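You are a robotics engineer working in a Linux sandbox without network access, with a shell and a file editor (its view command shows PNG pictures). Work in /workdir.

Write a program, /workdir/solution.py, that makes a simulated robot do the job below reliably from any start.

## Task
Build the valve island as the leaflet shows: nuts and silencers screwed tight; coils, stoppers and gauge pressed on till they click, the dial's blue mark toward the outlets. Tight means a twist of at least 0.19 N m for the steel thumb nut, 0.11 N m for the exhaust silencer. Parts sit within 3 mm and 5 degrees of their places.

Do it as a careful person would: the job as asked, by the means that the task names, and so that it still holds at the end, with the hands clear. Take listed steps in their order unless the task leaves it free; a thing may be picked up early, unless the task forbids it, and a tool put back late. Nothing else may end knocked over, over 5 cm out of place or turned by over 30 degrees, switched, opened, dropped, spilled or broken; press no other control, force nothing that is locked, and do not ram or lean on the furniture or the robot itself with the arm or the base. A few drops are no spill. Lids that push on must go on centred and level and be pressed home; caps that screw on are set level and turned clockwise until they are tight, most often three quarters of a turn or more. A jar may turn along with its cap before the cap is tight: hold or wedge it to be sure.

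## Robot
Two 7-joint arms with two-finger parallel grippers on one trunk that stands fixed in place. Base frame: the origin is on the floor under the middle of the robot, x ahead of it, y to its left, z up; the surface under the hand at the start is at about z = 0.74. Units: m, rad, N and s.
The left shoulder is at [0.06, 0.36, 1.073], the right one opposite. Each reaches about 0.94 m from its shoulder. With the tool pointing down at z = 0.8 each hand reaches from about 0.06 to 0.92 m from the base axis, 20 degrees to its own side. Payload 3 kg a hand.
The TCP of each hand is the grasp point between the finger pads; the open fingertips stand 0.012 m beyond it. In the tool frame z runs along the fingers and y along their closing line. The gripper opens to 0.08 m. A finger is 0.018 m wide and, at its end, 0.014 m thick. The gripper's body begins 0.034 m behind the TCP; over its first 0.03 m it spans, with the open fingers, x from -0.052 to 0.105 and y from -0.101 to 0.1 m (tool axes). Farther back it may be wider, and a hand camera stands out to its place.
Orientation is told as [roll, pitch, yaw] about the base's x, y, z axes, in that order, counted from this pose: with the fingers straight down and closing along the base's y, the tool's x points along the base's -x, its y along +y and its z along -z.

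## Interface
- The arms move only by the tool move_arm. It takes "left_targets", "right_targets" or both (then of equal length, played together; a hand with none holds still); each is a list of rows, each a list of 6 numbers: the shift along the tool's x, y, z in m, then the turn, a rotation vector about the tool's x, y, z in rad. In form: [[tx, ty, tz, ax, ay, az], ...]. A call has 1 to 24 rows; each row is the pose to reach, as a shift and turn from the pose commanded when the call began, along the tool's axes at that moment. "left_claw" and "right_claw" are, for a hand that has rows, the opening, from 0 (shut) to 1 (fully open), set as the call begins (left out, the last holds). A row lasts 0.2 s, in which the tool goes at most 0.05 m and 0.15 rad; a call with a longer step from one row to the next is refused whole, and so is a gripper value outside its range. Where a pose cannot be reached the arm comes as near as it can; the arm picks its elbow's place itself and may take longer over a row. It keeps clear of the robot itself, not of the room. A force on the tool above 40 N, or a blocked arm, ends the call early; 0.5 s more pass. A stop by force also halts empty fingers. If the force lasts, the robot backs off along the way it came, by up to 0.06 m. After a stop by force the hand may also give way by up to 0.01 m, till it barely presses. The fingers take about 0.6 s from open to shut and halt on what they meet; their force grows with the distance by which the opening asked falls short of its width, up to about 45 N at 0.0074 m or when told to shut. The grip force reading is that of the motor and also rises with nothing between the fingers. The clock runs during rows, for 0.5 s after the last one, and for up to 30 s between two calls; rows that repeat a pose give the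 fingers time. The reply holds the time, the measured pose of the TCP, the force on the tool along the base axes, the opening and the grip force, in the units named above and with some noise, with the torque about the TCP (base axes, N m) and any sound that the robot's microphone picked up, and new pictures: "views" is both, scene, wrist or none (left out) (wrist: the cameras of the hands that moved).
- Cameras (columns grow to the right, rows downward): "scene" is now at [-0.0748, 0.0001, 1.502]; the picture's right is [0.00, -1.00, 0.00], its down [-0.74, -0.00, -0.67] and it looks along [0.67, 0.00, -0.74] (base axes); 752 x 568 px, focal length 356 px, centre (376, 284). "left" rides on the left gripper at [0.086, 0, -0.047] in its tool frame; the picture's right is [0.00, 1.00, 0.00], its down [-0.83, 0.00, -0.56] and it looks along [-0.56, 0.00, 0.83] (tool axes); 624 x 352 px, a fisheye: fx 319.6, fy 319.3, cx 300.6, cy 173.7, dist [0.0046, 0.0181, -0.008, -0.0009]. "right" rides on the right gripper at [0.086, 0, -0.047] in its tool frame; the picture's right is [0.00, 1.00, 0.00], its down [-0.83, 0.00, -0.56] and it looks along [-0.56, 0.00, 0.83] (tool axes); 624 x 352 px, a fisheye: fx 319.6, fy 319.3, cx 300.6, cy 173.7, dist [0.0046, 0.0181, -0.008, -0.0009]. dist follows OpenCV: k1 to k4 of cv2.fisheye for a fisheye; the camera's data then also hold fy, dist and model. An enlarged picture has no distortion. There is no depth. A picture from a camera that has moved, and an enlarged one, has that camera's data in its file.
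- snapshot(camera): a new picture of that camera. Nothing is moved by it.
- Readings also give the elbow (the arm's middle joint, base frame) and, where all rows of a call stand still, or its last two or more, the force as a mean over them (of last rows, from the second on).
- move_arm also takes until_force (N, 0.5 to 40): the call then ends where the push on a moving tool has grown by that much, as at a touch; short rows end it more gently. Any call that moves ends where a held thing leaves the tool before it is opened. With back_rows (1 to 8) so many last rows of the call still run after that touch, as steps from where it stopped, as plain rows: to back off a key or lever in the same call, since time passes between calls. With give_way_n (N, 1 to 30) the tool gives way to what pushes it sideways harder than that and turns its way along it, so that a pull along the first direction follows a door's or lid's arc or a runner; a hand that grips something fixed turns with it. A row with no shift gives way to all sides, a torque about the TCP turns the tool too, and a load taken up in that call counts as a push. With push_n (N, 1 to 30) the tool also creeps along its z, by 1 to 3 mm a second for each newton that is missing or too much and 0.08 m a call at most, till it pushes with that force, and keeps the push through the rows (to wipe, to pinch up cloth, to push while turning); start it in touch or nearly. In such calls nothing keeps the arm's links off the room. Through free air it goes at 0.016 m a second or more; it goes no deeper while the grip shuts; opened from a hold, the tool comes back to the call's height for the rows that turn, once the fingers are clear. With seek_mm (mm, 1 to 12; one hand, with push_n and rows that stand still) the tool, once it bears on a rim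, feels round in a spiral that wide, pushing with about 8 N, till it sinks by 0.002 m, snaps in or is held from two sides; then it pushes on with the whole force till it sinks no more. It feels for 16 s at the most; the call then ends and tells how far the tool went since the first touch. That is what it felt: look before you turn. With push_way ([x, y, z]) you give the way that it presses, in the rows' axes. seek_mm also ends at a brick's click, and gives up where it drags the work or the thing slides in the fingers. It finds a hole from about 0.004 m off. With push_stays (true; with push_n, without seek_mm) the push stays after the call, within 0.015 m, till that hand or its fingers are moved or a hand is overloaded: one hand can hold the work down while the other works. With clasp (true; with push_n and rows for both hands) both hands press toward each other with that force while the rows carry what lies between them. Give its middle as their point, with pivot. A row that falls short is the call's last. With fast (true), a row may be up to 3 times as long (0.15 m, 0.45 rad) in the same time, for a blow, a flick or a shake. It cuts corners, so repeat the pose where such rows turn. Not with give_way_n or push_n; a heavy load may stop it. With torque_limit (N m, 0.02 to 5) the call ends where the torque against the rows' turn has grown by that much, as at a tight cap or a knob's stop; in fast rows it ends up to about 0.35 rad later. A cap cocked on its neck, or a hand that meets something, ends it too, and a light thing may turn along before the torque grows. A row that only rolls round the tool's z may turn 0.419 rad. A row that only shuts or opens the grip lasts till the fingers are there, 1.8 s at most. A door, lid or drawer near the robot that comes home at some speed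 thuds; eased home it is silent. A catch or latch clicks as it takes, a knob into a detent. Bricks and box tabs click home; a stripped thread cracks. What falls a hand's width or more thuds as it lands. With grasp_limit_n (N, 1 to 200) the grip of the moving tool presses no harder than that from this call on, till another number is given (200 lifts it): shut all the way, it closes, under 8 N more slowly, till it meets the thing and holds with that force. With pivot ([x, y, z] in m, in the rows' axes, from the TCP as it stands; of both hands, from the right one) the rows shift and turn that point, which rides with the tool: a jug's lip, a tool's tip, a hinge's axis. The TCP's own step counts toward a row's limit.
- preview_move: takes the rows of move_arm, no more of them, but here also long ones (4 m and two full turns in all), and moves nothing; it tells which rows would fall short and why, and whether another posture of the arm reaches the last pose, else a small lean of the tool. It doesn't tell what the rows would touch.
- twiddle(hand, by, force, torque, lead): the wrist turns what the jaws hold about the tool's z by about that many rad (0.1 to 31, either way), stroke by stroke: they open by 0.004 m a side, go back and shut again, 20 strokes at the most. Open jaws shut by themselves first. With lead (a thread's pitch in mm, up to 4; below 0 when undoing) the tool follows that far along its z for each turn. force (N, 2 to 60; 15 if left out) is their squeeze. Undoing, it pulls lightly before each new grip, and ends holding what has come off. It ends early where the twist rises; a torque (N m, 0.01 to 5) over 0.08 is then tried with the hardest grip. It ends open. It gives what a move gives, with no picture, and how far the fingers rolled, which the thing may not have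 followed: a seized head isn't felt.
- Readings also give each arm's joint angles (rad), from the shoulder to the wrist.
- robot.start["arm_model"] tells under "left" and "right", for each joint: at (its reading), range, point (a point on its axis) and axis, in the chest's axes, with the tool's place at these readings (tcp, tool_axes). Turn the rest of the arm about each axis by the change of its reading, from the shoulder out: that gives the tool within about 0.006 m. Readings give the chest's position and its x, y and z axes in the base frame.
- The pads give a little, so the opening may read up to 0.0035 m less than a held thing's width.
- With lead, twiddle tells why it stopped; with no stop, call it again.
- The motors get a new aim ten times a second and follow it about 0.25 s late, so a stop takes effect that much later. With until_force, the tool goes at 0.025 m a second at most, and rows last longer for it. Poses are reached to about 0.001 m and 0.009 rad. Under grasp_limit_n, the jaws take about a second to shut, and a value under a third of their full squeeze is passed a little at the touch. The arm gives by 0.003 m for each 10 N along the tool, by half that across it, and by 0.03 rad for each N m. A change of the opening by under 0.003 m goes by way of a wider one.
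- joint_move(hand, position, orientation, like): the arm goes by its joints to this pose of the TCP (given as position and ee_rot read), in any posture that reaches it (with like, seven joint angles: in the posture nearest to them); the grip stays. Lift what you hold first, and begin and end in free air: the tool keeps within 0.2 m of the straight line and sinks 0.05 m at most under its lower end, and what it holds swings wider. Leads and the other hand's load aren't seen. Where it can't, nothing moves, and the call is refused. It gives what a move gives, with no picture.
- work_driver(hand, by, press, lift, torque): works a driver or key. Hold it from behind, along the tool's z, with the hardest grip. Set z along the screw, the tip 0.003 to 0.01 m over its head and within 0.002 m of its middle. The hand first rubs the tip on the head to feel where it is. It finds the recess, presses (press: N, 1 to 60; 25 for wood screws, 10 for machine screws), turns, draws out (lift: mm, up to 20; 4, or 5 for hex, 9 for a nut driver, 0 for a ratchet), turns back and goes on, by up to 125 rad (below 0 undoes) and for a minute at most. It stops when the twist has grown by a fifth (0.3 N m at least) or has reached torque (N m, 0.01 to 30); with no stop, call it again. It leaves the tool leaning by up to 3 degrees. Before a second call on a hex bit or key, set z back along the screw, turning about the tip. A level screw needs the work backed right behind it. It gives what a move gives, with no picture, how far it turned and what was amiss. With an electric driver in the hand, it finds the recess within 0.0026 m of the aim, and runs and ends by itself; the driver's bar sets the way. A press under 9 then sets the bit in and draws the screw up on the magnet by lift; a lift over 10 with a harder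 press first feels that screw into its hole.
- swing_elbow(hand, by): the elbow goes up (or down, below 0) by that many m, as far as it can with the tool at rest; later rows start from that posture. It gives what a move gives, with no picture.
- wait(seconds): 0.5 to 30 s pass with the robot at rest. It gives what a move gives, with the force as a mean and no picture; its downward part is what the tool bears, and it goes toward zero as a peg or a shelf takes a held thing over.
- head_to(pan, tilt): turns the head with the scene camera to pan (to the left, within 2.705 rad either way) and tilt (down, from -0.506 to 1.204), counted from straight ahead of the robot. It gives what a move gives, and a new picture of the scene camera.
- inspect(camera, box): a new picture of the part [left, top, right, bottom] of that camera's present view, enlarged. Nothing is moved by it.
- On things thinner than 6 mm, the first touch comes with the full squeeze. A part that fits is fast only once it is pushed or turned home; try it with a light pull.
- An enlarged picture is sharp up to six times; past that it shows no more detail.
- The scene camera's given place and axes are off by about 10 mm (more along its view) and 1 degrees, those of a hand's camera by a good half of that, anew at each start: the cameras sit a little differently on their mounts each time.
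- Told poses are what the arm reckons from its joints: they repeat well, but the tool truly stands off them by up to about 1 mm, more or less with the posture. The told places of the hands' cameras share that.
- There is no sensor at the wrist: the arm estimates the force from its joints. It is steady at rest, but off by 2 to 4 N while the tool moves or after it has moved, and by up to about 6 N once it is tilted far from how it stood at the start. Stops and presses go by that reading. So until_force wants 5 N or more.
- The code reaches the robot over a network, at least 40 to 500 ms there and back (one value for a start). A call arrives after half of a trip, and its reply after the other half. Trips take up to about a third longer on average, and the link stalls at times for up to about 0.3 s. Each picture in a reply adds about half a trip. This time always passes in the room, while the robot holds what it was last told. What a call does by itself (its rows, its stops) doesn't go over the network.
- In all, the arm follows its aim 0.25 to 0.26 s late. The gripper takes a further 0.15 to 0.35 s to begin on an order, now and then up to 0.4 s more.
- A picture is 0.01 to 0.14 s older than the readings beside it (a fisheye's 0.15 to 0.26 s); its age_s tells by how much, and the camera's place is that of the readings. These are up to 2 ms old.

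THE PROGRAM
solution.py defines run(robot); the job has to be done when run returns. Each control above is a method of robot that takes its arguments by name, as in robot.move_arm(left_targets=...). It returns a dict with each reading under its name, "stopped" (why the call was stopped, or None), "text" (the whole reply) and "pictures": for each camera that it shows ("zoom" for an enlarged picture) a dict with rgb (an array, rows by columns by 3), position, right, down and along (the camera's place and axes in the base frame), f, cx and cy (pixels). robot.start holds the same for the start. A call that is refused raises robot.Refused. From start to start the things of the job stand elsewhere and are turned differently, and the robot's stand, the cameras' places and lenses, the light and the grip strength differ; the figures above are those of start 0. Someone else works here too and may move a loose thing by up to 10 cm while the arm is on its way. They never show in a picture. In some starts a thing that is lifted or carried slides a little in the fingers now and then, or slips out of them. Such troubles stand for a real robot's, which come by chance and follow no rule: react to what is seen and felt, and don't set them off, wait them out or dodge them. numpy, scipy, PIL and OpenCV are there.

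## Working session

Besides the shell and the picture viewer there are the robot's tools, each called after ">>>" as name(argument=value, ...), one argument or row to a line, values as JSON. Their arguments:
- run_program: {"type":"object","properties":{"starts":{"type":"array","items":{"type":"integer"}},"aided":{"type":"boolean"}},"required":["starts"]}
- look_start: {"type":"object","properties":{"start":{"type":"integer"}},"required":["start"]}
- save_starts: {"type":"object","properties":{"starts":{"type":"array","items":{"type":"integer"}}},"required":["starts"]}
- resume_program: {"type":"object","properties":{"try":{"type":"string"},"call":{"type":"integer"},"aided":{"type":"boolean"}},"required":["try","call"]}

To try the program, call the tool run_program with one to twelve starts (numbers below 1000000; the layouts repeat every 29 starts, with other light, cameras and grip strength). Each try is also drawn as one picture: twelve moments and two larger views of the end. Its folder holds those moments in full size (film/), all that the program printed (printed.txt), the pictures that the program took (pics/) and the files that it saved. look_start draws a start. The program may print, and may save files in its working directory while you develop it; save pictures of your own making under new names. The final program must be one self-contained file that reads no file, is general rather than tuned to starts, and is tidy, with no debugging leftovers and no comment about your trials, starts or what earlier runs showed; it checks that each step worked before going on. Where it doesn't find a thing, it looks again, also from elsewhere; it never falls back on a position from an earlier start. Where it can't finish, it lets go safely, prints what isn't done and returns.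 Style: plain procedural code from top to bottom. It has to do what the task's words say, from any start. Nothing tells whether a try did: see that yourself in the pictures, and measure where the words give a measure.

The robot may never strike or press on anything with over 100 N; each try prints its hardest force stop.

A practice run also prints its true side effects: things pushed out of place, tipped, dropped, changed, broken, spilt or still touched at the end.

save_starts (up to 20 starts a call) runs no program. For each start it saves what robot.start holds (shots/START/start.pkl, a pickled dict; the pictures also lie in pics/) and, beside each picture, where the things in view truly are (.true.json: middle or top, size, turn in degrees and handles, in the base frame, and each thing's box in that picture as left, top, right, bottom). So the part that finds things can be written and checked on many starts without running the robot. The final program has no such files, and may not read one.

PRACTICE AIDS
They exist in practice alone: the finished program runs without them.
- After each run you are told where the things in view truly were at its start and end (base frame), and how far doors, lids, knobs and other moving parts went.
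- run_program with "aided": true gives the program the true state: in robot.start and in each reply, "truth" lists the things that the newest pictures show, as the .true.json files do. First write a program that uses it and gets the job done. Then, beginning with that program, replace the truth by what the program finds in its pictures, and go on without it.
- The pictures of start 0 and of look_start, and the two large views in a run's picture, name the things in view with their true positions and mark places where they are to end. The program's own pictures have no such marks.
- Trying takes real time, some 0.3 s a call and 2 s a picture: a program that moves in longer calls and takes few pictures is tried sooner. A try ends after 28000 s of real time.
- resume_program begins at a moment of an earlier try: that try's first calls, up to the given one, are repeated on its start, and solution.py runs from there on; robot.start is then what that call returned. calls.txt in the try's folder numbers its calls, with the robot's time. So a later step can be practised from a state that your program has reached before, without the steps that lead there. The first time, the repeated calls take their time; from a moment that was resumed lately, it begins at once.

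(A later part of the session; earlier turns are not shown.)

```bash
cd /workdir; cat src/c_vision.py
```

```text
# ---------------------------------------------------------------- pictures

def as_view(camera, picture):
    """A picture with its camera's told pose, and the hands as they stood."""
    pose = frame(picture["position"], np.c_[picture["right"], picture["down"], picture["along"]])
    pose[:3, :3] = Rotation.from_matrix(pose[:3, :3]).as_matrix()
    return SimpleNamespace(camera=camera, rgb=picture["rgb"], told=pose, f=picture["f"], maps={},
                           light=cv2.GaussianBlur((picture["rgb"] / np.float32(255)) ** 2.2, (0, 0), 0.7),
                           centre=np.array([picture["cx"], picture["cy"]]) - 0.5,
                           tool=dict(S.tool), width=dict(S.width))


def eye_pose(view):
    """The camera's pose, corrected for how it sits on its mount."""
    return view.told @ twist(S.mount[view.camera])


def project(view, points):
    """Pixels of points given in the camera's own frame."""
    return view.centre + view.f * points[..., :2] / np.maximum(points[..., 2:], 1e-3)


def pixels_of(view, points):
    return project(view, moved(inverse(eye_pose(view)), points))


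def rays_through(view, pixels):
    local = np.c_[(pixels - view.centre) / view.f, np.ones(len(pixels))]
    return unit(local) @ eye_pose(view)[:3, :3].T


def photograph(camera, target, radius):
    """An enlarged picture of the ball of this radius round the target."""
    lens = S.lens[camera]
    pose = (S.tool[camera] @ lens.pose if camera in HANDS else lens.pose) @ twist(S.mount[camera])
    local = moved(inverse(pose), np.array([target]))[0]
    angle = np.arctan2(length(local[:2]), local[2])
    spread = np.arcsin(min(radius / length(local), 0.6))
    if camera in HANDS:
        middle, half = lens.centre + lens.f * angle * unit(local[:2]), lens.f * spread * np.ones(2)
    else:
        middle, half = project(lens, local), lens.f * radius / local[2] * lens.size / lens.size[0]
    half = np.minimum(half * max(1, lens.size[0] / 12 / half[0]), lens.size / 2)
    middle = np.clip(middle, half, lens.size - half)
    box = np.r_[middle - half, middle + half].round().astype(int).tolist()
    return as_view(camera, S.robot.inspect(camera=camera, box=box)["pictures"]["zoom"])


def sample(image, pixels):
    """Image values at pixels (a, b, 2), interpolated; zero outside the image."""
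    return cv2.remap(image, pixels.astype(np.float32), None, cv2.INTER_LINEAR)


def in_view(view, pixels, border=3):
    return ((pixels > border) & (pixels < np.array(view.rgb.shape[1::-1]) - border - 1)).all(-1)


def hand_solids(width):
    """Blocks that cover the hand as cameras see it."""
    half = width / 2 / MM
    solids = [block(x, y, z, "hand") for x, y, z, _ in HAND_BODY if x[0] < 0] + [drum(-300, -100, 75, 75, "hand")]
    for side in (-1, 1):
        for x, y, z in ((10, (0, 16.5), (-10, 13)), (12, (1, 23), (-20, -10)), (13, (8, 30), (-40, -20))):
            solids.append(block((-x, x), sorted(side * (half + np.array(y))), z, "hand"))
    return solids


def bodies_in(view, without=None):
    """The hands and the known things, as the ray caster wants them."""
    hands = [(hand_solids(view.width[hand]), view.tool[hand]) for hand in HANDS]
    return hands + [(SOLIDS[t.kind], t.pose) for t in S.things if t.pose is not None and t is not without]


# ---------------------------------------------------------------- searching by colour

def ramp(values, none, full):
    return np.clip((values - none) / (full - none), 0, 1)


def half_size_rays(view):
    """Rays through the pixels of the view at half its size, and that size."""
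    rows, columns = np.array(view.rgb.shape[:2]) // 2
    v, u = grid(np.arange(rows), np.arange(columns))
    return rays_through(view, 2.0 * np.c_[u, v] + 0.5), (rows, columns)


def tones(view):
    """Logarithmic colours of the view at half its size."""
    return np.log(cv2.resize(view.light, None, fx=0.5, fy=0.5, interpolation=cv2.INTER_AREA) + 0.004) / 2.2


def balance(views):
    """Take the bare table as the measure of a camera's brightness and colour cast."""
    samples = []
    for view in views:
        eye, rays = eye_pose(view)[:3, 3], half_size_rays(view)[0][::7]
        spots = eye + rays * (TABLE - eye[2]) / np.minimum(rays[:, 2:], -1e-6)
        bare = (abs(spots[:, :2] - [0.58, 0.05]) < [0.25, 0.5]).all(1) & (cast(bodies_in(view), eye, rays)[1] < 0)
        samples.append(tones(view).reshape(-1, 3)[::7][bare])
        view.maps.clear()
    S.white[views[0].camera] = np.median(np.vstack(samples), 0)


def likeness(tone):
    """For each paint, how much colours (as tones less the table's) look like it, from 0 to 1."""
    level = tone.mean(-1)
    red, blue = tone[..., 0] - tone[..., 1] - 0.08, tone[..., 2] - tone[..., 1] - 0.1
    strength, hue = np.hypot(red, blue), np.arctan2(blue, red) / DEG

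    def hues(low, high, least):
        return ramp(hue, low - 3, low + 3) * ramp(hue, high + 3, high - 3) * ramp(strength, 0.8 * least, 1.2 * least)

    grey = ramp(red + blue, -0.13, -0.09) * ramp(strength, 0.2, 0.13)
    pale = grey * ramp(level, -1.2, -0.8)
    return {"blue": hues(90, 170, 0.22), "red": hues(-24, 20, 0.3), "green": hues(-170, -100, 0.2),
            "orange": hues(-66, -26, 0.35) * ramp(red, 0.32, 0.42),
            "brown": hues(-74, -50, 0.33) * ramp(red, 0.5, 0.4), "brass": hues(-100, -68, 0.3),
            "beige": hues(-105, -30, 0.11) * ramp(strength, 0.36, 0.28),
            "black": ramp(level, -0.65, -0.95) * ramp(strength, 0.3, 0.2),
            "white": pale, "steel": pale, "tinted": 1 - grey,
            "table": (1 - grey) * ramp(strength, 0.24, 0.18) * ramp(level, -1.2, -0.8)}


def paint_maps(view):
    if not view.maps:
        view.maps = likeness(tones(view) - S.white[view.camera])
    return view.maps


def clues(view, without=None):
    """Per paint, a map from -1 (surely not) to 1 (surely); it is 0 where known things explain the picture."""
    maps = paint_maps(view)
    rays, size = half_size_rays(view)
    paints = cast(bodies_in(view, without), eye_pose(view)[:3, 3], rays)[2].reshape(size)
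    explained = np.zeros(size, np.float32)
    for paint in set(np.unique(paints)) - {"", "beige", "green"}:
        near = cv2.dilate((paints == paint).astype(np.uint8), np.ones((5, 5), np.uint8))
        explained = np.maximum(explained, near * (np.minimum(2 * maps[paint], 1) if paint in maps else 1))
    return {paint: np.pad((2 * alike - 1) * (1 - explained), 1).astype(np.float32) for paint, alike in maps.items()}


def evidence(kind, poses, views, maps):
    """For each pose, the area (mm2) that looks as the model says less that which does not; and the whole area."""
    model = shape(kind)
    total, whole = np.zeros(len(poses)), np.zeros(len(poses))
    for view, clue in zip(views, maps):
        local = (inverse(eye_pose(view)) @ poses).astype(np.float32)
        sight = unit((moved(local, model.middle[None]) @ local[:, :3, :3])[:, 0])
        facing = sight @ model.normals.T
        areas = model.shown[np.argmax(sight @ SIGHTLINES.T, 1)] * np.maximum(-facing, 0) / MM ** 2
        for paint in set(model.paints) & set(clue):
            mine = model.paints == paint
            area = areas[:, mine]
            if paint == "steel":
                rising = poses[:, 2, :3] @ model.normals[mine].T
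                mirrors_ceiling = (poses[:, 2, :3] * sight).sum(1)[:, None] - 2 * facing[:, mine] * rising > 0.1
                area = area * mirrors_ceiling
            pixels = project(view, moved(local, model.points[mine].astype(np.float32))) / 2 + 0.75
            total += (area * sample(clue[paint], pixels)).sum(1)
            whole += (area * in_view(view, 2 * pixels)).sum(1)
    return total, whole


def ground(without=()):
    """Height map of what loose things can rest on."""
    return height_map([t for t in [S.manifold] + S.mats if not any(t is other for other in without)]).reshape(-1)


def rested(kind, poses, heights):
    """The poses, raised or lowered till the thing touches the ground."""
    points = moved(poses.astype(np.float32), shape(kind).hull)
    return shift(z=(heights[map_cell(points)] - points[..., 2]).max(1)) @ poses


def climb(kind, poses, spread, views, maps, heights=None, rounds=12):
    """From a crowd of poses, climb in random steps (mm, degrees) to the pose with the best evidence."""
    middle = shift(*shape(kind).middle)
    for _ in range(rounds):
        poses = poses if heights is None else rested(kind, poses, heights)
        total, whole = evidence(kind, poses, views, maps)
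        order = np.argsort(-total)
        best = SimpleNamespace(pose=poses[order[0]], total=total[order[0]],
                               share=total[order[0]] / max(whole[order[0]], 50))
        parents = poses[np.repeat(order[:15], 10)] @ middle
        steps = S.random.normal(size=(150, 6)) * (S.random.random((150, 6)) < 0.6) * 0.08 ** S.random.random((150, 1))
        steps[:50:10] = 0
        places = shift(*parents[:, :3, 3].T)
        poses = places @ twist(steps * spread * MM_DEG) @ inverse(places) @ parents @ inverse(middle)
    return best


# ---------------------------------------------------------------- fitting edges

def model_edges(kind, eye):
    """Sharp edges of a model, and the outlines of its round bodies for an eye in its frame."""
    points, tangents = [shape(kind).edges], [shape(kind).tangents]
    for solid in SOLIDS[kind]:
        if solid.radii and solid.exact and solid.high[2] - solid.low[2] > 2 * MM:
            middle = (solid.low + solid.high) * [0.5, 0.5, 0]
            off = (eye - middle)[:2]
            half = np.arccos(min(1, solid.radii[0] / length(off)))
            z = cells(solid.low[2], solid.high[2], shape(kind).spacing / 2.5)
            for angle in np.arctan2(off[1], off[0]) + np.array([-half, half]):
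                out = np.array([np.cos(angle), np.sin(angle), 0])
                radius = np.interp(z, [solid.low[2], solid.high[2]], solid.radii)
                points.append(middle + np.outer(radius, out) + np.outer(z, UP))
                way = (solid.high[2] - solid.low[2]) * UP + np.diff(solid.radii) * out
                tangents.append(np.tile(unit(way), (len(z), 1)))
    return np.vstack(points), np.vstack(tangents)


def visible_edges(view, thing, pose):
    """Edge points of a thing that a view should show, their pixels, normals and the paints on both sides."""
    eye = eye_pose(view)[:3, 3]
    points, tangents = model_edges(thing.kind, moved(inverse(pose), eye[None])[0])
    world = moved(pose, points)
    pixels = pixels_of(view, world)
    along = pixels_of(view, moved(pose, points + 0.1 * MM * tangents)) - pixels
    distance = length(world - eye)
    keep = np.flatnonzero(in_view(view, pixels, 6) & (length(along) > 0.025 * MM * view.f / distance))
    points, pixels, distance = points[keep], pixels[keep], distance[keep]
    normals = unit(along[keep])[:, ::-1] * [1, -1]
    bodies = [(SOLIDS[thing.kind], pose)] + bodies_in(view, thing)
    rays = [rays_through(view, pixels + step * normals) for step in (-1.5, 0, 1.5)]
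    depth, body, paint, facing = (a.reshape((3, len(keep)) + a.shape[1:]) for a in cast(bodies, eye, np.vstack(rays)))
    depth = np.minimum(depth, (TABLE - eye[2]) / np.minimum(rays[1][:, 2], -1e-6) + MM * (body == 0))
    own = body[::2] == 0
    in_front = (depth[1] > distance - 1.2 * MM) & (own | (depth[::2] > distance + 2 * MM)).all(0)
    crease = (paint[0] != paint[2]) | ((facing[0] * facing[2]).sum(1) < 0.6) | (own[0] != own[1])
    keep = in_front & crease & own.any(0)
    return SimpleNamespace(points=points[keep], pixels=pixels[keep], normals=normals[keep],
                           paints=np.where(body < 0, "table", paint)[::2, keep])


def measure_edges(view, edges, reach):
    """Shift of each edge point, along its normal, to the best step in colour, and how clear that step is."""
    steps = np.arange(-2 * reach - 6, 2 * reach + 7) / 2
    across = edges.pixels[:, None] + steps[:, None] * edges.normals[:, None]
    along = (edges.normals[:, ::-1] * [1, -1])[:, None]
    colours = sum(sample(view.light, across + k * along) for k in (-1, 0, 1)) / 3
    level = (colours[:, 2:-8] + colours[:, 8:-2]).mean(2) / 2 + 0.03
    change = colours[:, 6:-4] - colours[:, 4:-6]
    usual = unit(colours.mean(1, keepdims=True) + 0.01)
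    shading = (change * usual).sum(2)
    slope = np.hypot(shading, 3 * length(change - shading[..., None] * usual))
    fitting = np.zeros_like(slope)
    for paint, alike in likeness(np.log(colours + 0.004) / 2.2 - S.white[view.camera]).items():
        expected = (edges.paints[1] == paint) * 1.0 - (edges.paints[0] == paint)
        fitting += expected[:, None] * (alike[:, 10:] - alike[:, :-10]) / 2
    peaks = np.pad((slope[:, 1:-1] >= slope[:, :-2]) & (slope[:, 1:-1] > slope[:, 2:]), ((0, 0), (1, 1)))
    worth = peaks * np.sqrt(slope / level) * np.exp(2 * fitting - 0.7 * (steps[5:-5] / reach) ** 2)
    rows, best = np.arange(len(slope)), np.argmax(worth[:, 1:-1], 1) + 1
    before, top, after = (slope[rows, best + k] for k in (-1, 0, 1))
    offset = steps[5 + best] + peaks[rows, best] * (before - after) / np.minimum(before - 2 * top + after, -1e-9) / 4
    return offset, (peaks * ramp(slope / level, 0.04, 0.2) * ramp(fitting, -0.6, 0.25))[rows, best]


def fit_edges(thing, views, placing, sigmas, reaches, x):
    """Least-squares fit of a thing's edges to views.

    placing(x) gives the thing's pose in each view's camera frame; x has the prior spreads sigmas.
    The search for edges narrows through the reaches (metres). Returns x and the share of edges found.
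    """
    for reach in reaches:
        found = []
        for view, local in zip(views, placing(x)):
            edges = visible_edges(view, thing, eye_pose(view) @ local)
            scale = view.f / length(local[:3, 3])
            edges.reach = int(np.clip(reach * scale, 2, 40))
            edges.offset, edges.clear = measure_edges(view, edges, edges.reach) if len(edges.points) else ([], [])
            edges.sigma = np.hypot(0.35, 0.1 * MM * scale)
            found.append(edges)

        def misses(x):
            return np.concatenate([(((project(view, moved(local, e.points)) - e.pixels) * e.normals).sum(1) - e.offset)
                                   / e.sigma for view, local, e in zip(views, placing(x), found)])

        clear = np.concatenate([e.clear for e in found])
        widest = np.concatenate([np.full(len(e.points), e.reach / e.sigma) for e in found])
        now = misses(x)
        jacobian = np.stack([(misses(x + 1e-6 * d) - now) / 1e-6 for d in np.eye(len(x))], 1)
        step = np.zeros_like(x)
        for narrowing in (0.6, 0.4, 0.3, 0.2, 0.15, 0.1, 0.1):
            left = now + jacobian @ step
            weight = 0.1 * clear / (1 + (left / np.maximum(narrowing * widest, 1.5)) ** 2) ** 2
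            normal = jacobian.T @ (jacobian * weight[:, None]) + np.diag(sigmas ** -2.0)
            step = -np.linalg.solve(normal, jacobian.T @ (weight * now) + x / sigmas ** 2)
        x = x + step
    S.last = found, now + jacobian @ step  # DEV
    return x, (clear * (abs(now + jacobian @ step) < 2.5)).sum() / max(len(clear), 20)


def refine(thing, views, sigmas, reaches, axes=np.eye(4)):
    """Fit a thing's pose to its edges. The spreads (mm, degrees) count about its middle, along the given axes."""
    pivot = frame(moved(thing.pose, shape(thing.kind).middle[None])[0], axes[:3, :3])
    eyes, rest = [inverse(eye_pose(view)) @ pivot for view in views], inverse(pivot) @ thing.pose
    sigmas = np.maximum(sigmas, 1e-3) * MM_DEG
    x, found = fit_edges(thing, views, lambda x: eyes @ twist(x) @ rest, sigmas, np.array(reaches) * MM,
                         np.zeros(6))
    thing.pose = pivot @ twist(x) @ rest
    return found


def calibrate(views):
    """Find how a camera sits on its mount from its views of the manifold; a hand's camera also places that."""
    camera, model = views[0].camera, shape("manifold")
    told = np.array([view.told for view in views])
    spread = np.array([6, 6, 6, 0.8, 0.8, 0.8] + ([20, 20, 0.4, 0.05, 0.05, 3] if camera in HANDS else [1e-3] * 6))
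    start = S.manifold.pose
    balance(views)
    seen = []
    for view in views:
        crowd = start @ twist(S.random.normal(size=(300, 6)) * [12, 12, 6, 0, 0, 1] * MM_DEG)
        S.manifold.pose = climb("manifold", crowd, (8, 8, 6, 0, 0, 2), [view], [clues(view, S.manifold)]).pose
        refine(S.manifold, [view], (8, 8, 8, 1, 1, 2), (4, 2, 1))
        seen.append(pixels_of(view, moved(S.manifold.pose, model.edges[::20])))

    def placing(x):
        play_of_arm = twist(x[12:].reshape(-1, 6)) if len(x) > 12 else np.eye(4)
        return inverse(told @ twist(x[:6]) @ play_of_arm) @ start @ twist(x[6:12])

    def misses(x):
        return np.concatenate([(project(view, moved(local, model.edges[::20])) - pixels).ravel() / 3
                               for view, local, pixels in zip(views, placing(x), seen)])

    sigmas = spread * np.tile(MM_DEG, 2)
    first = least_squares(lambda y: np.r_[misses(y * sigmas), y], np.zeros(12), loss="soft_l1").x * sigmas
    sigmas = np.r_[sigmas, np.tile(np.repeat([0.3, 0.06], 3) * MM_DEG, len(views) * (camera in HANDS))]
    x, found = fit_edges(S.manifold, views, placing, sigmas, np.array([3, 2, 1, 1]) * MM,
                         np.r_[first, np.zeros(len(sigmas) - 12)])
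    S.mount[camera], S.manifold.pose = x[:6], start @ twist(x[6:12])
    balance(views)
    return found


# ---------------------------------------------------------------- finding things

MAIN_PAINT = {"bar": "orange", "valve": "blue", "gauge": "black", "coil": "black", "stopper": "red",
              "silencer": "brown", "nut": "steel"}
LEVEL = np.array([1, 1, 0, 0, 0, 1])


def strewn(count, xs, ys, z, yaw):
    """Level poses at random within these bounds."""
    places = shift(S.random.uniform(*xs, count), S.random.uniform(*ys, count), z)
    return places @ turn(z=S.random.uniform(-yaw, yaw, count))


def find_manifold(views):
    """Search the whole bench for the manifold. Tells whether it was found."""
    maps = [clues(view, S.manifold) for view in views]
    best = None
    for attempt in range(8):
        crowd = strewn(5000, (0.3, 0.9), (-0.3, 0.35), TABLE + PLATE, np.pi)
        find = climb("manifold", crowd, 20 * LEVEL, views, maps, rounds=20)
        about_turn = find.pose @ shift(y=-28 * MM) @ turn(z=np.pi) @ shift(y=28 * MM)
        rivals = np.array([find.pose, about_turn])[:, None] @ shift(x=0.04 * np.arange(-2, 3))
        find = climb("manifold", np.repeat(rivals.reshape(-1, 4, 4), 2, 0), 8 * LEVEL, views, maps)
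        best = find if best is None or find.total > best.total else best
        if attempt and best.share > 0.78:
            break
    S.manifold.pose = best.pose
    return best.share > 0.5


def find_bench(wide):
    """Place the mats and the leaflet from one wide view. Tells whether all were found."""
    maps = [clues(wide)]
    finds = [climb("left mat", strewn(600, (0.5, 0.9), (0, 0.6), TABLE, 0.1), 12 * LEVEL, [wide], maps),
             climb("right mat", strewn(600, (0.5, 0.9), (-0.6, 0), TABLE, 0.1), 12 * LEVEL, [wide], maps),
             climb("leaflet foot", strewn(1500, (0.7, 1), (-0.3, 0.3), TABLE, 0) @ turn(y=LEAFLET_LEAN), 8 * LEVEL,
                   [wide], maps)]
    for thing, find in zip(S.mats + [S.leaflet], finds):
        thing.pose = find.pose
    return min(find.share for find in finds) > 0.3


def seeds(kind, views, maps, count):
    """Places on the bench where the views show unexplained patches of a part's main paint."""
    found = []
    for view, clue in zip(views, maps):
        eye = eye_pose(view)[:3, 3]
        size = 2.5 * MM * view.f * -eye_pose(view)[2, 2] / (eye[2] - TABLE)
        patches = cv2.GaussianBlur(np.maximum(clue[MAIN_PAINT[kind]], 0), (0, 0), max(size, 1))
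        rows, columns = np.nonzero((patches == cv2.dilate(patches, np.ones((7, 7)))) & (patches > 0.15))
        rays = rays_through(view, 2.0 * np.c_[columns, rows] - 1.5)
        spots = eye + rays * (TABLE + 0.018 - eye[2]) / np.minimum(rays[:, 2:], -1e-6)
        found += [(-strength, *spot) for strength, spot in zip(patches[rows, columns], spots)]
    spots = []
    for _, *spot in sorted(found):
        on_table = (abs(spot[:2] - bench_middle()) < abs(WALLS)).all()
        if on_table and all(length(spot - other) > shape(kind).radius for other in spots):
            spots.append(np.array(spot))
    return spots[:count]


def guesses(kind, spot, views, maps, heights):
    """For each way that a part may rest near a spot, its best pose there and how well that fits; the best first."""
    model, count = shape(kind), 500
    ways = [("upright", 0, 0, 0.12), ("leaning", 0, 4 if kind == "bar" else 14, 0)]
    if kind != "bar":
        ways += [("lying", 90, 6, 0), ("upturned", 180, 3, -0.04)]
    results = []
    for way, angle, play, favour in ways:
        scatter_mm = S.random.normal(size=(count, 6)) * ([model.radius / 2.5 / MM] * 2 + [0, play, play, 0])
        crowd = shift(*spot) @ twist(scatter_mm * MM_DEG) @ turn(z=S.random.uniform(0, 2 * np.pi, count))
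        crowd = crowd @ turn(y=angle * DEG) @ turn(z=S.random.integers(0, 4, count) * np.pi / 2) @ shift(*-model.middle)
        steps = (model.radius / 4 / MM,) * 2 + (0, play / 2, play / 2, 20 if kind in ("valve", "bar") else 40)
        best = climb(kind, crowd, steps, views, maps, heights)
        if best.share > 0.1:
            trial = SimpleNamespace(kind=kind, pose=best.pose)
            best.edges = refine(trial, views, (3, 3, 1, play / 3, play / 3, 5), (2.5, 1.5, 1))
            best.pose, best.way = trial.pose, way
            total, whole = evidence(kind, trial.pose[None], views, maps)
            best.total, best.share, best.favour = total[0], total[0] / max(whole[0], 50), favour
            results.append(best)
    for result in results:
        result.worth = result.total / max(max(r.total for r in results), 1) + result.edges + result.favour
    return sorted(results, key=lambda result: -result.worth)


def sees(view, point, border=10):
    return in_view(view, pixels_of(view, np.array([point])), border)[0]


def survey(views, kinds=tuple(MAIN_PAINT)):
    """Look in the views for the parts whose place is not known."""
    for kind in kinds:
        while lost := [thing for thing in S.things if thing.kind == kind and thing.pose is None]:
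            maps = [clues(view) for view in views]
            heights = ground()
            finds = []
            for spot in seeds(kind, views, maps, 2 * len(lost) + 6 * (kind == "gauge") + 2):
                showing = [k for k, view in enumerate(views) if sees(view, spot, 0)]
                finds += guesses(kind, spot, [views[k] for k in showing], [maps[k] for k in showing], heights)[:1]
            S.finds = getattr(S, "finds", []) + [(kind, f) for f in finds]  # DEV
            places = []
            for find in sorted(finds, key=lambda find: -find.share - find.edges):
                middle = moved(find.pose, shape(kind).middle[None])[0]
                if lost and convincing(find) and all(length(middle - p) > 2 * shape(kind).radius for p in places):
                    lost.pop().pose = find.pose
                    places.append(middle)
            if not places:
                break


def convincing(find):
    return find.share > 0.3 and find.edges > 0.3 and find.share + find.edges > 0.9
```

```bash
cd /workdir; cat src/d_arm.py src/e_job.py dev/*.py build.py
```

```text
# ---------------------------------------------------------------- arm kinematics

def arm_frames(hand, joints):
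    """Tool poses, joint axes and joint places for joint angles (n, 7)."""
    model = S.arm_model[hand]
    rotation = np.tile(np.eye(3), (len(joints), 1, 1))
    offset = np.tile(S.chest, (len(joints), 1))
    axes, places = [], []
    for axis, point, angle in zip(model.axis, model.point, (joints - model.at).T):
        axes.append(rotation @ axis)
        places.append(rotation @ point + offset)
        cross = np.cross(np.eye(3), axis)
        angle = angle[:, None, None]
        rotation = rotation @ (np.eye(3) + np.sin(angle) * cross + (1 - np.cos(angle)) * (cross @ cross))
        offset = places[-1] - rotation @ point
    tool = frame(rotation @ model.tcp + offset, rotation @ model.tool_axes.T)
    return tool, np.stack(axes, 1), np.stack(places, 1)


def joint_room(hand):
    """Usable joint ranges: short of the stops and of the fully stretched elbow."""
    low, high = S.arm_model[hand].range.T + np.array([[0.1], [-0.1]])
    low[3] = 0.53
    return low, high


def solve_from(hand, goals, joints):
    """Damped least-squares inverse kinematics from given first guesses."""
    low, high = joint_room(hand)
    joints = np.clip(joints, low, high)
    busy = np.arange(len(goals))
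    reached = np.zeros(len(goals), bool)
    for step in range(45):
        now = joints[busy]
        tool, axes, places = arm_frames(hand, now)
        miss = goals[busy, :3, 3] - tool[:, :3, 3]
        skew = untwist(goals[busy] @ inverse(tool))[:, 3:]
        error = np.concatenate([miss, 0.3 * skew], 1)
        reached[busy] = length(error) < 0.4 * MM
        jacobian = np.concatenate([np.cross(axes, tool[:, None, :3, 3] - places), 0.3 * axes], 2)
        relax = np.maximum(low + 0.35 - now, 0) - np.maximum(now - high + 0.35, 0)
        relax[:, 2] -= 0.15 * now[:, 2]
        relax *= step < 15
        error -= (relax[:, None] @ jacobian)[:, 0]
        jacobian *= np.where((now <= low) | (now >= high), 0.3, 1)[..., None]
        square = np.swapaxes(jacobian, 1, 2) @ jacobian + 1e-4 * np.eye(6)
        change = (jacobian @ np.linalg.solve(square, error[..., None]))[..., 0] + relax
        change *= np.minimum(1, 0.5 / np.maximum(abs(change).max(1), 1e-9))[:, None]
        go_on = ~reached[busy] | (step < 12)
        joints[busy[go_on]] = np.clip(now + change, low, high)[go_on]
        busy = busy[go_on]
        if not len(busy):
            break
    return joints, reached


def posture_cost(hand, joints):
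    """Near zero for an easy posture; grows near the stops and with a swung elbow."""
    low, high = joint_room(hand)
    near_stop = np.maximum(0, 0.4 - np.minimum(joints - low, high - joints)) / 0.4
    return (near_stop ** 2).sum(1) + 0.5 * joints[:, 2] ** 2 + 0.1 * joints[:, 4] ** 2


def postures(hand, goals):
    """Joint angles for each goal and their cost, which is infinite out of reach."""
    model = S.arm_model[hand]
    best, cost = np.tile(model.at, (len(goals), 1)), np.full(len(goals), np.inf)
    away = goals[:, :3, 3] - S.chest - model.point[0]
    wrist = length(away - 0.207 * goals[:, :3, 2])
    guess = np.tile([0, 0.5, 0, 1.7, 0, 0.9, 0], (len(goals), 1))
    guess[:, 0] = np.arctan2(away[:, 1], away[:, 0]) * model.axis[0, 2]
    tool, axes, _ = arm_frames(hand, guess)
    roll = (untwist(goals @ inverse(tool))[:, 3:] * axes[:, 6]).sum(1)
    middle = model.range[6].mean()
    roll = wrapped(roll - middle)
    for swing, other_way in ((0, 0), (0, 1), (0.9, 0), (-0.9, 0)):
        todo = np.flatnonzero((cost > 1) & (wrist < 0.81) & ((abs(roll) > 2.2) | (not other_way)))
        if not len(todo):
            continue
        guess[:, 6] = middle + roll - other_way * 2 * np.pi * np.sign(roll)
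        guess[:, 2], guess[:, 4] = swing, -swing
        joints, reached = solve_from(hand, goals[todo], guess[todo])
        new = np.where(reached & arm_is_clear(hand, joints), posture_cost(hand, joints), np.inf)
        better = new < cost[todo]
        best[todo[better]], cost[todo[better]] = joints[better], new[better]
    return best, cost


# ---------------------------------------------------------------- keeping clear

MAP_CORNER = np.array([0.1, -1.0])
MAP_SIZE = (1200, 2000)
MARGINS = (1, 2, 4, 7, 12)


def map_cell(points):
    """Flat index of the 1 mm map cell under each point."""
    row = np.clip(((points[..., 0] - MAP_CORNER[0]) / MM).astype(int), 0, MAP_SIZE[0] - 1)
    column = np.clip(((points[..., 1] - MAP_CORNER[1]) / MM).astype(int), 0, MAP_SIZE[1] - 1)
    return row * MAP_SIZE[1] + column


def height_map(things):
    heights = np.full(MAP_SIZE, TABLE, np.float32)
    for thing in things:
        if thing.pose is not None:
            points = moved(thing.pose, shape(thing.kind).skin)
            np.maximum.at(heights.reshape(-1), map_cell(points), points[:, 2].astype(np.float32))
    return cv2.morphologyEx(heights, cv2.MORPH_CLOSE, np.ones((3, 3), np.uint8))


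def bench_middle():
    return (S.mats[0].pose[:2, 3] + S.mats[1].pose[:2, 3]) / 2


def chart(without=()):
    """Make the height map of the bench, and copies of it widened by each margin."""
    heights = height_map([t for t in S.things if not any(t is other for other in without)])
    if S.leaflet.pose is not None:
        back, right = ((bench_middle() + WALLS - MAP_CORNER) / MM).astype(int)
        heights[back:], heights[:, :max(right, 0)] = 2.0, 2.0
    S.heights = heights.reshape(-1)
    S.widened = [cv2.dilate(heights, cv2.getStructuringElement(cv2.MORPH_ELLIPSE, (2 * m + 1,) * 2)).reshape(-1)
                 for m in MARGINS]
    S.roomy = cv2.dilate(heights, np.ones((41, 41), np.uint8)).reshape(-1)


def box_points(x, y, z, spacing):
    """Points on the faces, edges and corners of a box given in millimetres."""
    axes = [np.linspace(a, b, max(2, int(np.ceil((b - a) / spacing)) + 1)) for a, b in (x, y, z)]
    points = np.stack(grid(*axes), 1)
    outer = ((points == points.min(0)) | (points == points.max(0))).any(1)
    return points[outer] * MM


def hand_points(opening, closing=None):
    """Outline of the hand, with all that the fingers sweep between two openings."""
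    outer, inner = opening / 2 / MM, (opening if closing is None else closing) / 2 / MM
    finger = np.vstack([box_points((-9, 9), (inner, outer + 15), (-9, 11.5), 6),
                        box_points((-10, 10), (outer + 12, outer + 21), (-18, -17), 7),
                        box_points((-11, 11), (outer + 12, outer + 27), (-27, -25), 7)])
    return np.vstack([finger, finger * [1, -1, 1]] + [box_points(*box) for box in HAND_BODY])


def clearance(poses, points):
    """The widest margin (mm) that points carried by each pose keep sideways; 0 if none."""
    margin = np.zeros(len(poses))
    for first in range(0, len(poses), 200):
        world = moved(poses[first:first + 200].astype(np.float32), points.astype(np.float32))
        cell = map_cell(world)
        for width, heights in zip(MARGINS, S.widened):
            margin[first:first + 200][(world[..., 2] - heights[cell]).min(1) > 0.7 * MM] = width
    return margin


def arm_is_clear(hand, joints):
    """Whether wrist and forearm stay off the bench and the things on it."""
    _, axes, places = arm_frames(hand, joints)
    wrist, elbow = places[:, 5], places[:, 3]
    middles = np.stack([wrist + 0.06 * axes[:, 5], wrist - 0.06 * axes[:, 5], places[:, 6],
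                        wrist + 0.3 * (elbow - wrist), wrist + 0.6 * (elbow - wrist), elbow], 1)
    ball = unit(np.array([d for d in zip(*grid([-1, 0, 1], [-1, 0, 1], [-1, 0])) if any(d)], float))
    points = (middles[:, :, None] + 0.06 * ball).reshape(len(joints), -1, 3)
    return (points[..., 2] > S.roomy[map_cell(points)]).all(1)


# ---------------------------------------------------------------- moving

def note(reply):
    """Keep the readings of a reply."""
    for hand in HANDS:
        angles = Rotation.from_euler("xyz", reply[hand + "_ee_rot"]).as_matrix()
        S.tool[hand] = frame(reply[hand + "_position"], angles) @ DOWN
        S.joints[hand] = np.array(reply[hand + "_joint angles"])
        S.width[hand] = reply[hand + "_width"]
    S.heard += [line for line in reply["text"].splitlines() if line.startswith("heard")]
    return reply


def play(hand, poses, opening=None, **options):
    """One call of move_arm through these tool poses. Tracks the commanded pose."""
    rows = untwist(inverse(S.aim[hand]) @ poses)
    options[hand + "_targets"] = rows.tolist()
    if opening is not None:
        options[hand + "_claw"] = float(np.clip(opening / 0.08, 0, 1))
    reply = note(S.robot.move_arm(**options))
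    off = untwist(inverse(poses[-1]) @ S.tool[hand])
    on_track = not reply["stopped"] and length(off[:3]) < 2.5 * MM and length(off[3:]) < 0.025
    S.aim[hand] = blend(poses[-1], S.tool[hand], 0.3) if on_track else S.tool[hand]
    return reply


def rows_along(way, speed):
    """Even rows along a way of poses, and for each the index of the pose that it has passed."""
    steps = untwist(inverse(way[:-1]) @ way[1:])
    effort = np.r_[0, np.cumsum(np.maximum(length(steps[:, :3]) / speed, length(steps[:, 3:]) / 0.14) + 1e-9)]
    marks = np.interp(np.linspace(0, effort[-1], int(effort[-1]) + 2)[1:], effort, np.arange(len(way)))
    passed = np.minimum(marks.astype(int), len(steps) - 1)
    return way[passed] @ twist(steps[passed] * (marks - passed)[:, None]), passed


def follow(hand, way, speed=0.046, opening=None, **options):
    """Go along a way of poses and come to rest at its end."""
    while True:
        poses, passed = rows_along(np.concatenate([S.aim[hand][None], way]), speed)
        if len(poses) <= 21:
            return play(hand, np.concatenate([poses, poses[-1:]]), opening, **options)
        reply = play(hand, poses[:20], opening, **options)
        if reply["stopped"] or "out of reach" in reply["text"]:
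            return reply
        way = way[passed[19]:]


def off_goal(hand, goal):
    off = untwist(inverse(goal) @ S.tool[hand])
    return length(off[:3]) > 3 * MM or length(off[3:]) > 0.03


def glide(hand, goal, speed=0.046, opening=None):
    """Straight move through free air."""
    reply = follow(hand, goal[None], speed, opening)
    if reply["stopped"] or off_goal(hand, goal):
        raise Trouble(f"the {hand} hand did not arrive ({reply['stopped'] or 'short of its goal'})")


def touch(hand, goal, force=6.0):
    """Slow straight move that ends at a touch. Tells whether it did."""
    return bool(follow(hand, goal[None], 5 * MM, until_force=force)["stopped"])


def set_fingers(hand, opening, force=None, rows=1):
    options = {} if force is None else {"grasp_limit_n": force}
    return play(hand, np.tile(S.aim[hand], (rows, 1, 1)), opening, **options)


def free_way(hand, goal, joints, points):
    """A way to the goal: straight for the joints, and arched as high as it must be."""
    share = np.linspace(0, 1, 61)[1:]
    way = arm_frames(hand, S.joints[hand] + np.outer(share, joints - S.joints[hand]))[0]
    way = way @ blend(np.eye(4), inverse(way[-1]) @ goal, share)
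    inward = unit((S.chest + S.arm_model[hand].point[0] - way[:, :3, 3]) * [1, 1, 0])
    arch = np.minimum(1, np.minimum(share, 1 - share) / 0.15)[:, None]
    best, most = way, -1
    for rise, pull in ((0, 0), (0.03, 0.01), (0.03, 0.06), (0.07, 0.03), (0.07, 0.12), (0.13, 0.1), (0.1, 0.2)):
        arched = frame(arch * (rise * UP + pull * inward)) @ way
        margins = clearance(shift(z=-10 * MM) @ arched, points)
        worth = np.sort(margins)[:12].sum()
        if worth > most:
            best, most = arched, worth
        if margins.min() >= min(MARGINS[-1], max(margins[[0, -1]].min(), 1)):
            return arched
    return best


def travel(hand, goal, joints=None, opening=None):
    """Take the hand, and what it holds, clear of everything to a pose in free air."""
    if joints is None:
        found, cost = postures(hand, goal[None])
        if np.isinf(cost[0]):
            raise Trouble(f"the {hand} hand cannot reach a pose that it needs")
        joints = found[0]
    other = HANDS[hand == "left"]
    if goal is not PARKED[hand] and length(S.tool[other][:3, 3] - PARKED[other][:3, 3]) > 0.03:
        travel(other, PARKED[other])
    held = S.held[hand]
    chart(without=[held.part] if held else [])
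    points = hand_points(max(S.width[hand], opening or 0), S.width[hand])
    if held:
        points = np.vstack([points, moved(held.pose, shape(held.part.kind).points)])
    reply = follow(hand, free_way(hand, goal, joints, points), opening=opening)
    if reply["stopped"]:
        raise Trouble(f"the {hand} hand was stopped on its way ({reply['stopped']})")
    if off_goal(hand, goal) or abs(S.joints[hand] - joints).max() > 0.7:
        angles = Rotation.from_matrix((goal @ DOWN)[:3, :3]).as_euler("xyz")
        note(S.robot.joint_move(hand=hand, position=goal[:3, 3].tolist(), orientation=angles.tolist(),
                                like=joints.tolist()))
        S.aim[hand] = blend(goal, S.tool[hand], 0.3)
        if off_goal(hand, goal):
            S.aim[hand] = S.tool[hand]
            raise Trouble(f"the {hand} hand did not arrive")


PARKED = {"left": shift(0.32, 0.48, 0.93) @ DOWN, "right": shift(0.32, -0.43, 0.93) @ DOWN}
# ---------------------------------------------------------------- the job

def new_thing(kind, pose=None):
    thing = SimpleNamespace(kind=kind, pose=pose, seat=None)
    S.things.append(thing)
    return thing


def begin(robot):
    """Set up the state from the start readings."""
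    start = robot.start
    vars(S).clear()
    S.robot, S.chest, S.random = robot, np.array(start["chest position"]), np.random.default_rng(0)
    S.arm_model = {hand: SimpleNamespace(**{key: np.array(value) for key, value in start["arm_model"][hand].items()})
                   for hand in HANDS}
    for model in S.arm_model.values():
        model.axis, model.tool_axes = unit(model.axis), Rotation.from_matrix(model.tool_axes).as_matrix()
    S.tool, S.joints, S.width, S.heard, S.things = {}, {}, {}, [], []
    note(start)
    S.aim, S.held = dict(S.tool), dict.fromkeys(HANDS)
    S.lens, S.mount, S.white = {}, {}, {}
    for camera, picture in start["pictures"].items():
        view = as_view(camera, picture)
        pose = inverse(S.tool[camera]) @ view.told if camera in HANDS else view.told
        S.lens[camera] = SimpleNamespace(pose=pose, f=view.f, centre=view.centre,
                                         size=np.array(view.rgb.shape[1::-1]))
        S.mount[camera] = np.zeros(6)
    S.manifold, S.leaflet = new_thing("manifold"), new_thing("leaflet")
    S.mats = [new_thing("left mat"), new_thing("right mat")]
    chart()


def viewpoints(hand, target, distances, leans=(0, 0.3, 0.6), nods=(0,)):
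    """Reachable, clear tool poses whose camera sees the target, with their joints and costs."""
    yaw, lean, distance, nod = grid(circle(24), leans, distances, nods)
    poses = turn(z=yaw) @ turn(y=lean) @ DOWN
    eye = poses @ S.lens[hand].pose @ twist(S.mount[hand]) @ turn(x=nod)
    poses[:, :3, 3] = target - eye[:, :3, 3] - distance[:, None] * eye[:, :3, 2]
    poses = poses[clearance(shift(z=-0.02) @ poses, hand_points(0.08)) >= MARGINS[-1]]
    joints, cost = postures(hand, poses)
    good = cost < 1.5
    return poses[good], joints[good], cost[good]


def calibration_views(hand):
    """Pictures of the manifold from places that differ as much as the arm allows."""
    target = moved(S.manifold.pose, np.array([[0, -20 * MM, 0]]))[0]
    chart()
    poses, joints, cost = viewpoints(hand, target, (0.22, 0.28, 0.38), (-0.2, 0, 0.3, 0.6), (-0.15, 0.15))
    eyes = poses @ S.lens[hand].pose
    distance = length(eyes[:, :3, 3] - target)
    traits = np.c_[0.7 * poses[:, :3, 0], poses[:, :3, 2], 7 * distance]
    chosen = [int(np.argmin(cost + 4 * distance + length(poses[:, :3, 2] + UP) + poses[:, 0, 0]))]
    while len(chosen) < 5:
        novelty = length(traits[:, None] - traits[chosen]).min(1)
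        chosen.append(int(np.argmax(novelty - 0.3 * cost - distance)))
    views = []
    for k in sorted(chosen, key=lambda k: -joints[k, 6]):
        travel(hand, poses[k], joints[k])
        views.append(photograph(hand, target, 0.135))
    return views


def head_views():
    """The bench in four enlarged pictures of the head camera."""
    return [photograph("scene", [x, y, TABLE], radius)
            for x, y, radius in ((0.68, 0.05, 0.62), (0.68, 0.38, 0.3), (0.68, 0.03, 0.3), (0.68, -0.3, 0.3))]
def run(robot):
    try:
        t0=_time.time()
        begin(robot)
        m=[t for t in robot.start['truth'] if 'manifold' in t['name']][0]
        S.manifold.pose=shift(*m['centre'][:2],0.766)@turn(z=m['yaw']*DEG)@shift(y=0.0315)
        for hand in HANDS: travel(hand,PARKED[hand])
        hv=head_views()
        v=hv[0]; g=v.rgb.astype(float)
        x,y=grid(np.arange(0.75,0.98,0.002),np.arange(-0.35,0.45,0.004)); uv=pixels_of(v,np.c_[x,y,0*x+TABLE]).round().astype(int)
        c=g[uv[:,1].clip(0,567),uv[:,0].clip(0,751)].reshape(115,-1,3); L=c.sum(2)
        d=np.maximum(np.minimum(L[4:]-L[2:-2],3*(L[:-4]-L[2:-2])),0); d=cv2.blur(np.minimum(d,120),(1,3))
        sc=cv2.blur(d,(100,1),borderType=cv2.BORDER_CONSTANT); i,j=np.unravel_index(sc.argmax(),sc.shape)
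        S.leaflet.pose=shift(0.75+0.002*(i+2)-0.01,-0.35+0.004*j,TABLE)@turn(y=LEAFLET_LEAN); print('leaflet',S.leaflet.pose[:3,3])
        for hand,side in zip(HANDS,(1,-1)):
            calibration_views(hand)
            for x in (0.78,0.6):
                tg=np.array([x,S.leaflet.pose[1,3]-0.03+side*0.33,TABLE])
                P,J,C=viewpoints(hand,tg,(0.42,),(0,0.3))
                k=np.argmin(C+P[:,0,0]); travel(hand,P[k],J[k]); print(hand,J[k]-S.joints[hand]); photograph(hand,tg,0.25)
        print('real',t0,_time.time()-t0)
    finally: _dump()
# ======== development hooks
import pickle as _pk, time as _time
np.set_printoptions(precision=4, suppress=True, linewidth=200)
_VIEWS = []
_photograph = photograph
def photograph(camera, target, radius):
    v = _photograph(camera, target, radius)
    v.target, v.radius = np.array(target), radius
    v.things = [(t.kind, None if t.pose is None else t.pose.copy()) for t in S.things]
    _VIEWS.append(v)
    return v
def _dump():
    st = {k: v for k, v in vars(S).items() if k not in ('robot', 'heights', 'widened', 'roomy')}
    for v in _VIEWS:
        for k in [k for k in vars(v) if k in ('light', 'maps', 'tone')]: delattr(v, k)
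    _pk.dump((st, _VIEWS), open('views.pkl', 'wb'))
import sys,glob
txt='\n\n'.join(open(f).read().rstrip('\n')+'\n' for f in sorted(glob.glob('/workdir/src/*.py')))
open('/workdir/lib.py','w').write(txt)
if len(sys.argv)==1: txt=''.join(l for l in txt.splitlines(True) if '# DEV' not in l)
for f in sys.argv[1:]: txt+='\n\n'+open('/workdir/dev/'+f+'.py').read()
open('/workdir/solution.py','w').write(txt)
compile(txt,'solution.py','exec')
```

```bash
cd /workdir; cat dat.py t10.py t11.py par.sh t12.py
```

```text
import pickle,glob,json,numpy as np
import lib
from lib import *
np.set_printoptions(precision=3,suppress=True,linewidth=200)
RUNS={int(p.split('start')[-1]):p for p in sorted(glob.glob('/workdir/runs/00[89]_start*'))}
def load(n):
    st,views=pickle.load(open((RUNS[n] if isinstance(n,int) else n)+'/views.pkl','rb'))
    vars(S).clear(); vars(S).update(st)
    for v in views:
        v.maps={}; v.light=cv2.GaussianBlur((v.rgb/np.float32(255))**2.2,(0,0),0.7)
    return views
def overlay(view,things=None,zoom=1,col=(255,0,255),dot=1):
    im=cv2.resize(view.rgb,None,fx=zoom,fy=zoom,interpolation=cv2.INTER_CUBIC) if zoom!=1 else view.rgb.copy()
    for t in (things if things is not None else S.things):
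        if t.pose is None: continue
        e=visible_edges(view,t,t.pose)
        for u,v in ((e.pixels+0.5)*zoom-0.5).round().astype(int): im[v:v+dot,u:u+dot]=col
    return im
def truth(n):
    return json.load(open(glob.glob(f'/workdir/shots/{n}/**/*scene*.true.json',recursive=True)[0]))


KIND={'solenoid valve':'valve','clamp bar':'bar','valve coil':'coil','steel thumb nut':'nut','exhaust silencer':'silencer','blanking stopper':'stopper'}
def true_parts(n):
    out=[]
    for t in truth(n)['things']:
        if t['name'] in KIND:
            k=KIND[t['name']]
            out.append(SimpleNamespace(kind=k,tilt=t['tilt'],centre=np.array(t['centre']),seat=None,pose=shift(*t['centre'][:2],t['foot_top_z'][0])@turn(z=t['yaw']*DEG)))
    return out
def load2(n):
    V=load(n); vars(S).update(pickle.load(open(f'/workdir/v/st{n}.pkl','rb'))); return V
COUNT=dict(bar=1,valve=4,gauge=1,coil=4,stopper=2,silencer=2,nut=2)
def middle_of(t): return moved(t.pose,shape(t.kind).middle[None])[0]
def load3(n):
    V=load(n); vars(S).update(pickle.load(open(f'/workdir/v/su{n}.pkl','rb'))); return V
def crop(view,point,radius,things=None,size=330,img=None):
    px=pixels_of(view,np.array([point]))[0]; r=radius*view.f/length(point-eye_pose(view)[:3,3]); k=size/2/r
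    M=np.array([[k,0,size/2-k*px[0]],[0,k,size/2-k*px[1]]])
    im=cv2.warpAffine(view.rgb if img is None else img,M,(size,size),flags=cv2.INTER_CUBIC)
    for t in things or []:
        for p in visible_edges(view,t,t.pose).pixels:
            cv2.circle(im,tuple((M@np.r_[p,1]).round().astype(int).tolist()),1,(255,0,255),-1)
    return im
from dat import *
import time,sys
C=pickle.load(open('cal1.pkl','rb'))
for n in eval(sys.argv[1]):
    V=load(n); S.leaflet.pose=None; S.manifold.pose=None
    t0=time.time(); balance(V[:4]); ok=find_bench(V[0]),find_manifold(V[:1]); t1=time.time()
    q=[]
    for vs in (V[4:9],V[11:16],[V[0],V[2]]):
        q.append(calibrate(vs)); c=vs[0].camera; d=(S.mount[c]-C[n][c])/MM_DEG
        print(n,c,round(q[-1],2),end=' ')
    S.leaflet.pose=S.mats[0].pose=S.mats[1].pose=None; find_bench(V[0]); balance(V[:4])
    print([round(refine(m,V[:4],5*LEVEL,(6,4,2)),2) for m in S.mats+[S.leaflet]],end=' ')
    print(ok,round(t1-t0),round(time.time()-t1))
    pickle.dump({k:v for k,v in vars(S).items() if k!='last'},open(f'v/st{n}.pkl','wb'))
from dat import *
import time,sys
for n in eval(sys.argv[1]):
    V=load2(n); t0=time.time()
    for k,c in COUNT.items():
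        for _ in range(c): new_thing(k)
    survey(V[1:4])
    print('start',n,round(time.time()-t0),'s')
    used=set()
    for p in true_parts(n):
        c=[t for t in S.things if t.kind==p.kind and t.pose is not None and length(middle_of(t)-p.centre)<.02]
        if not c: print('  MISSED',p.kind,p.centre,p.tilt); continue
        t=c[0]; used.add(id(t)); e=(middle_of(t)-p.centre)*1e3; dy=wrapped(heading(t.pose)-heading(p.pose))/DEG if t.kind in('valve','bar') and p.tilt<45 else 0
        if t.kind=='bar': dy=(dy+90)%180-90
        f=[f for k,f in S.finds if f.pose is t.pose][0]
        if length(e)>5 or abs(tilt(t.pose)/DEG-p.tilt)>4 or abs(dy)>4 or f.share+f.edges<1.15: print('  ',p.kind,p.centre,e.round(1),'tilt',p.tilt,round(tilt(t.pose)/DEG),'dyaw',round(dy),f.way,'%.2f %.2f'%(f.share,f.edges))
    for t in S.things[4:]:
        if t.pose is None and t.kind=='gauge': print('  no gauge')
        if t.pose is not None and id(t) not in used:
            f=[f for k,f in S.finds if f.pose is t.pose][0]; print('   extra',t.kind,middle_of(t).round(3),f.way,'%.2f %.2f'%(f.share,f.edges))
    rej=[(k,f.way[:3],round(float(f.share),2),round(float(f.edges),2)) for k,f in S.finds if not any(t.kind==k and t.pose is not None and length(middle_of(t)-moved(f.pose,shape(k).middle[None])[0])<.02 for t in S.things) and f.share+f.edges>.7]
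    if rej: print('   rejected',rej)
    pickle.dump({k:v for k,v in vars(S).items() if k not in('last','finds')},open(f'v/su{n}.pkl','wb'))
export OMP_NUM_THREADS=1 OPENBLAS_NUM_THREADS=1; python3 build.py; (python3 $1 [0,1,2,3,4,5] > v/a.txt 2>&1 & python3 $1 [7,10,12,13,16] > v/b.txt 2>&1; wait); cat v/a.txt v/b.txt | sed 's/np.float..//g'
from dat import *
from mont import mont
ims=[];lab=[]
for n in (0,12,2,3,7):
    V=load3(n); g=[t for t in S.things if t.kind=='gauge'][0]
    c=middle_of(g) if g.pose is not None else np.array([.80,-.045,.76])
    vs=[v for v in V if sees(v,c,30) and cast(bodies_in(v)[:2],eye_pose(v)[:3,3],unit(c-eye_pose(v)[:3,3])[None])[1][0]<0]
    vs.sort(key=lambda v:-v.f/length(c-eye_pose(v)[:3,3]))
    for v in (vs+vs)[:5]: ims.append(crop(v,c,.035,[g] if g.pose is not None else [])); lab.append(f'{n} {v.camera}')
mont(ims,'v/m.png',5,330,lab)
```

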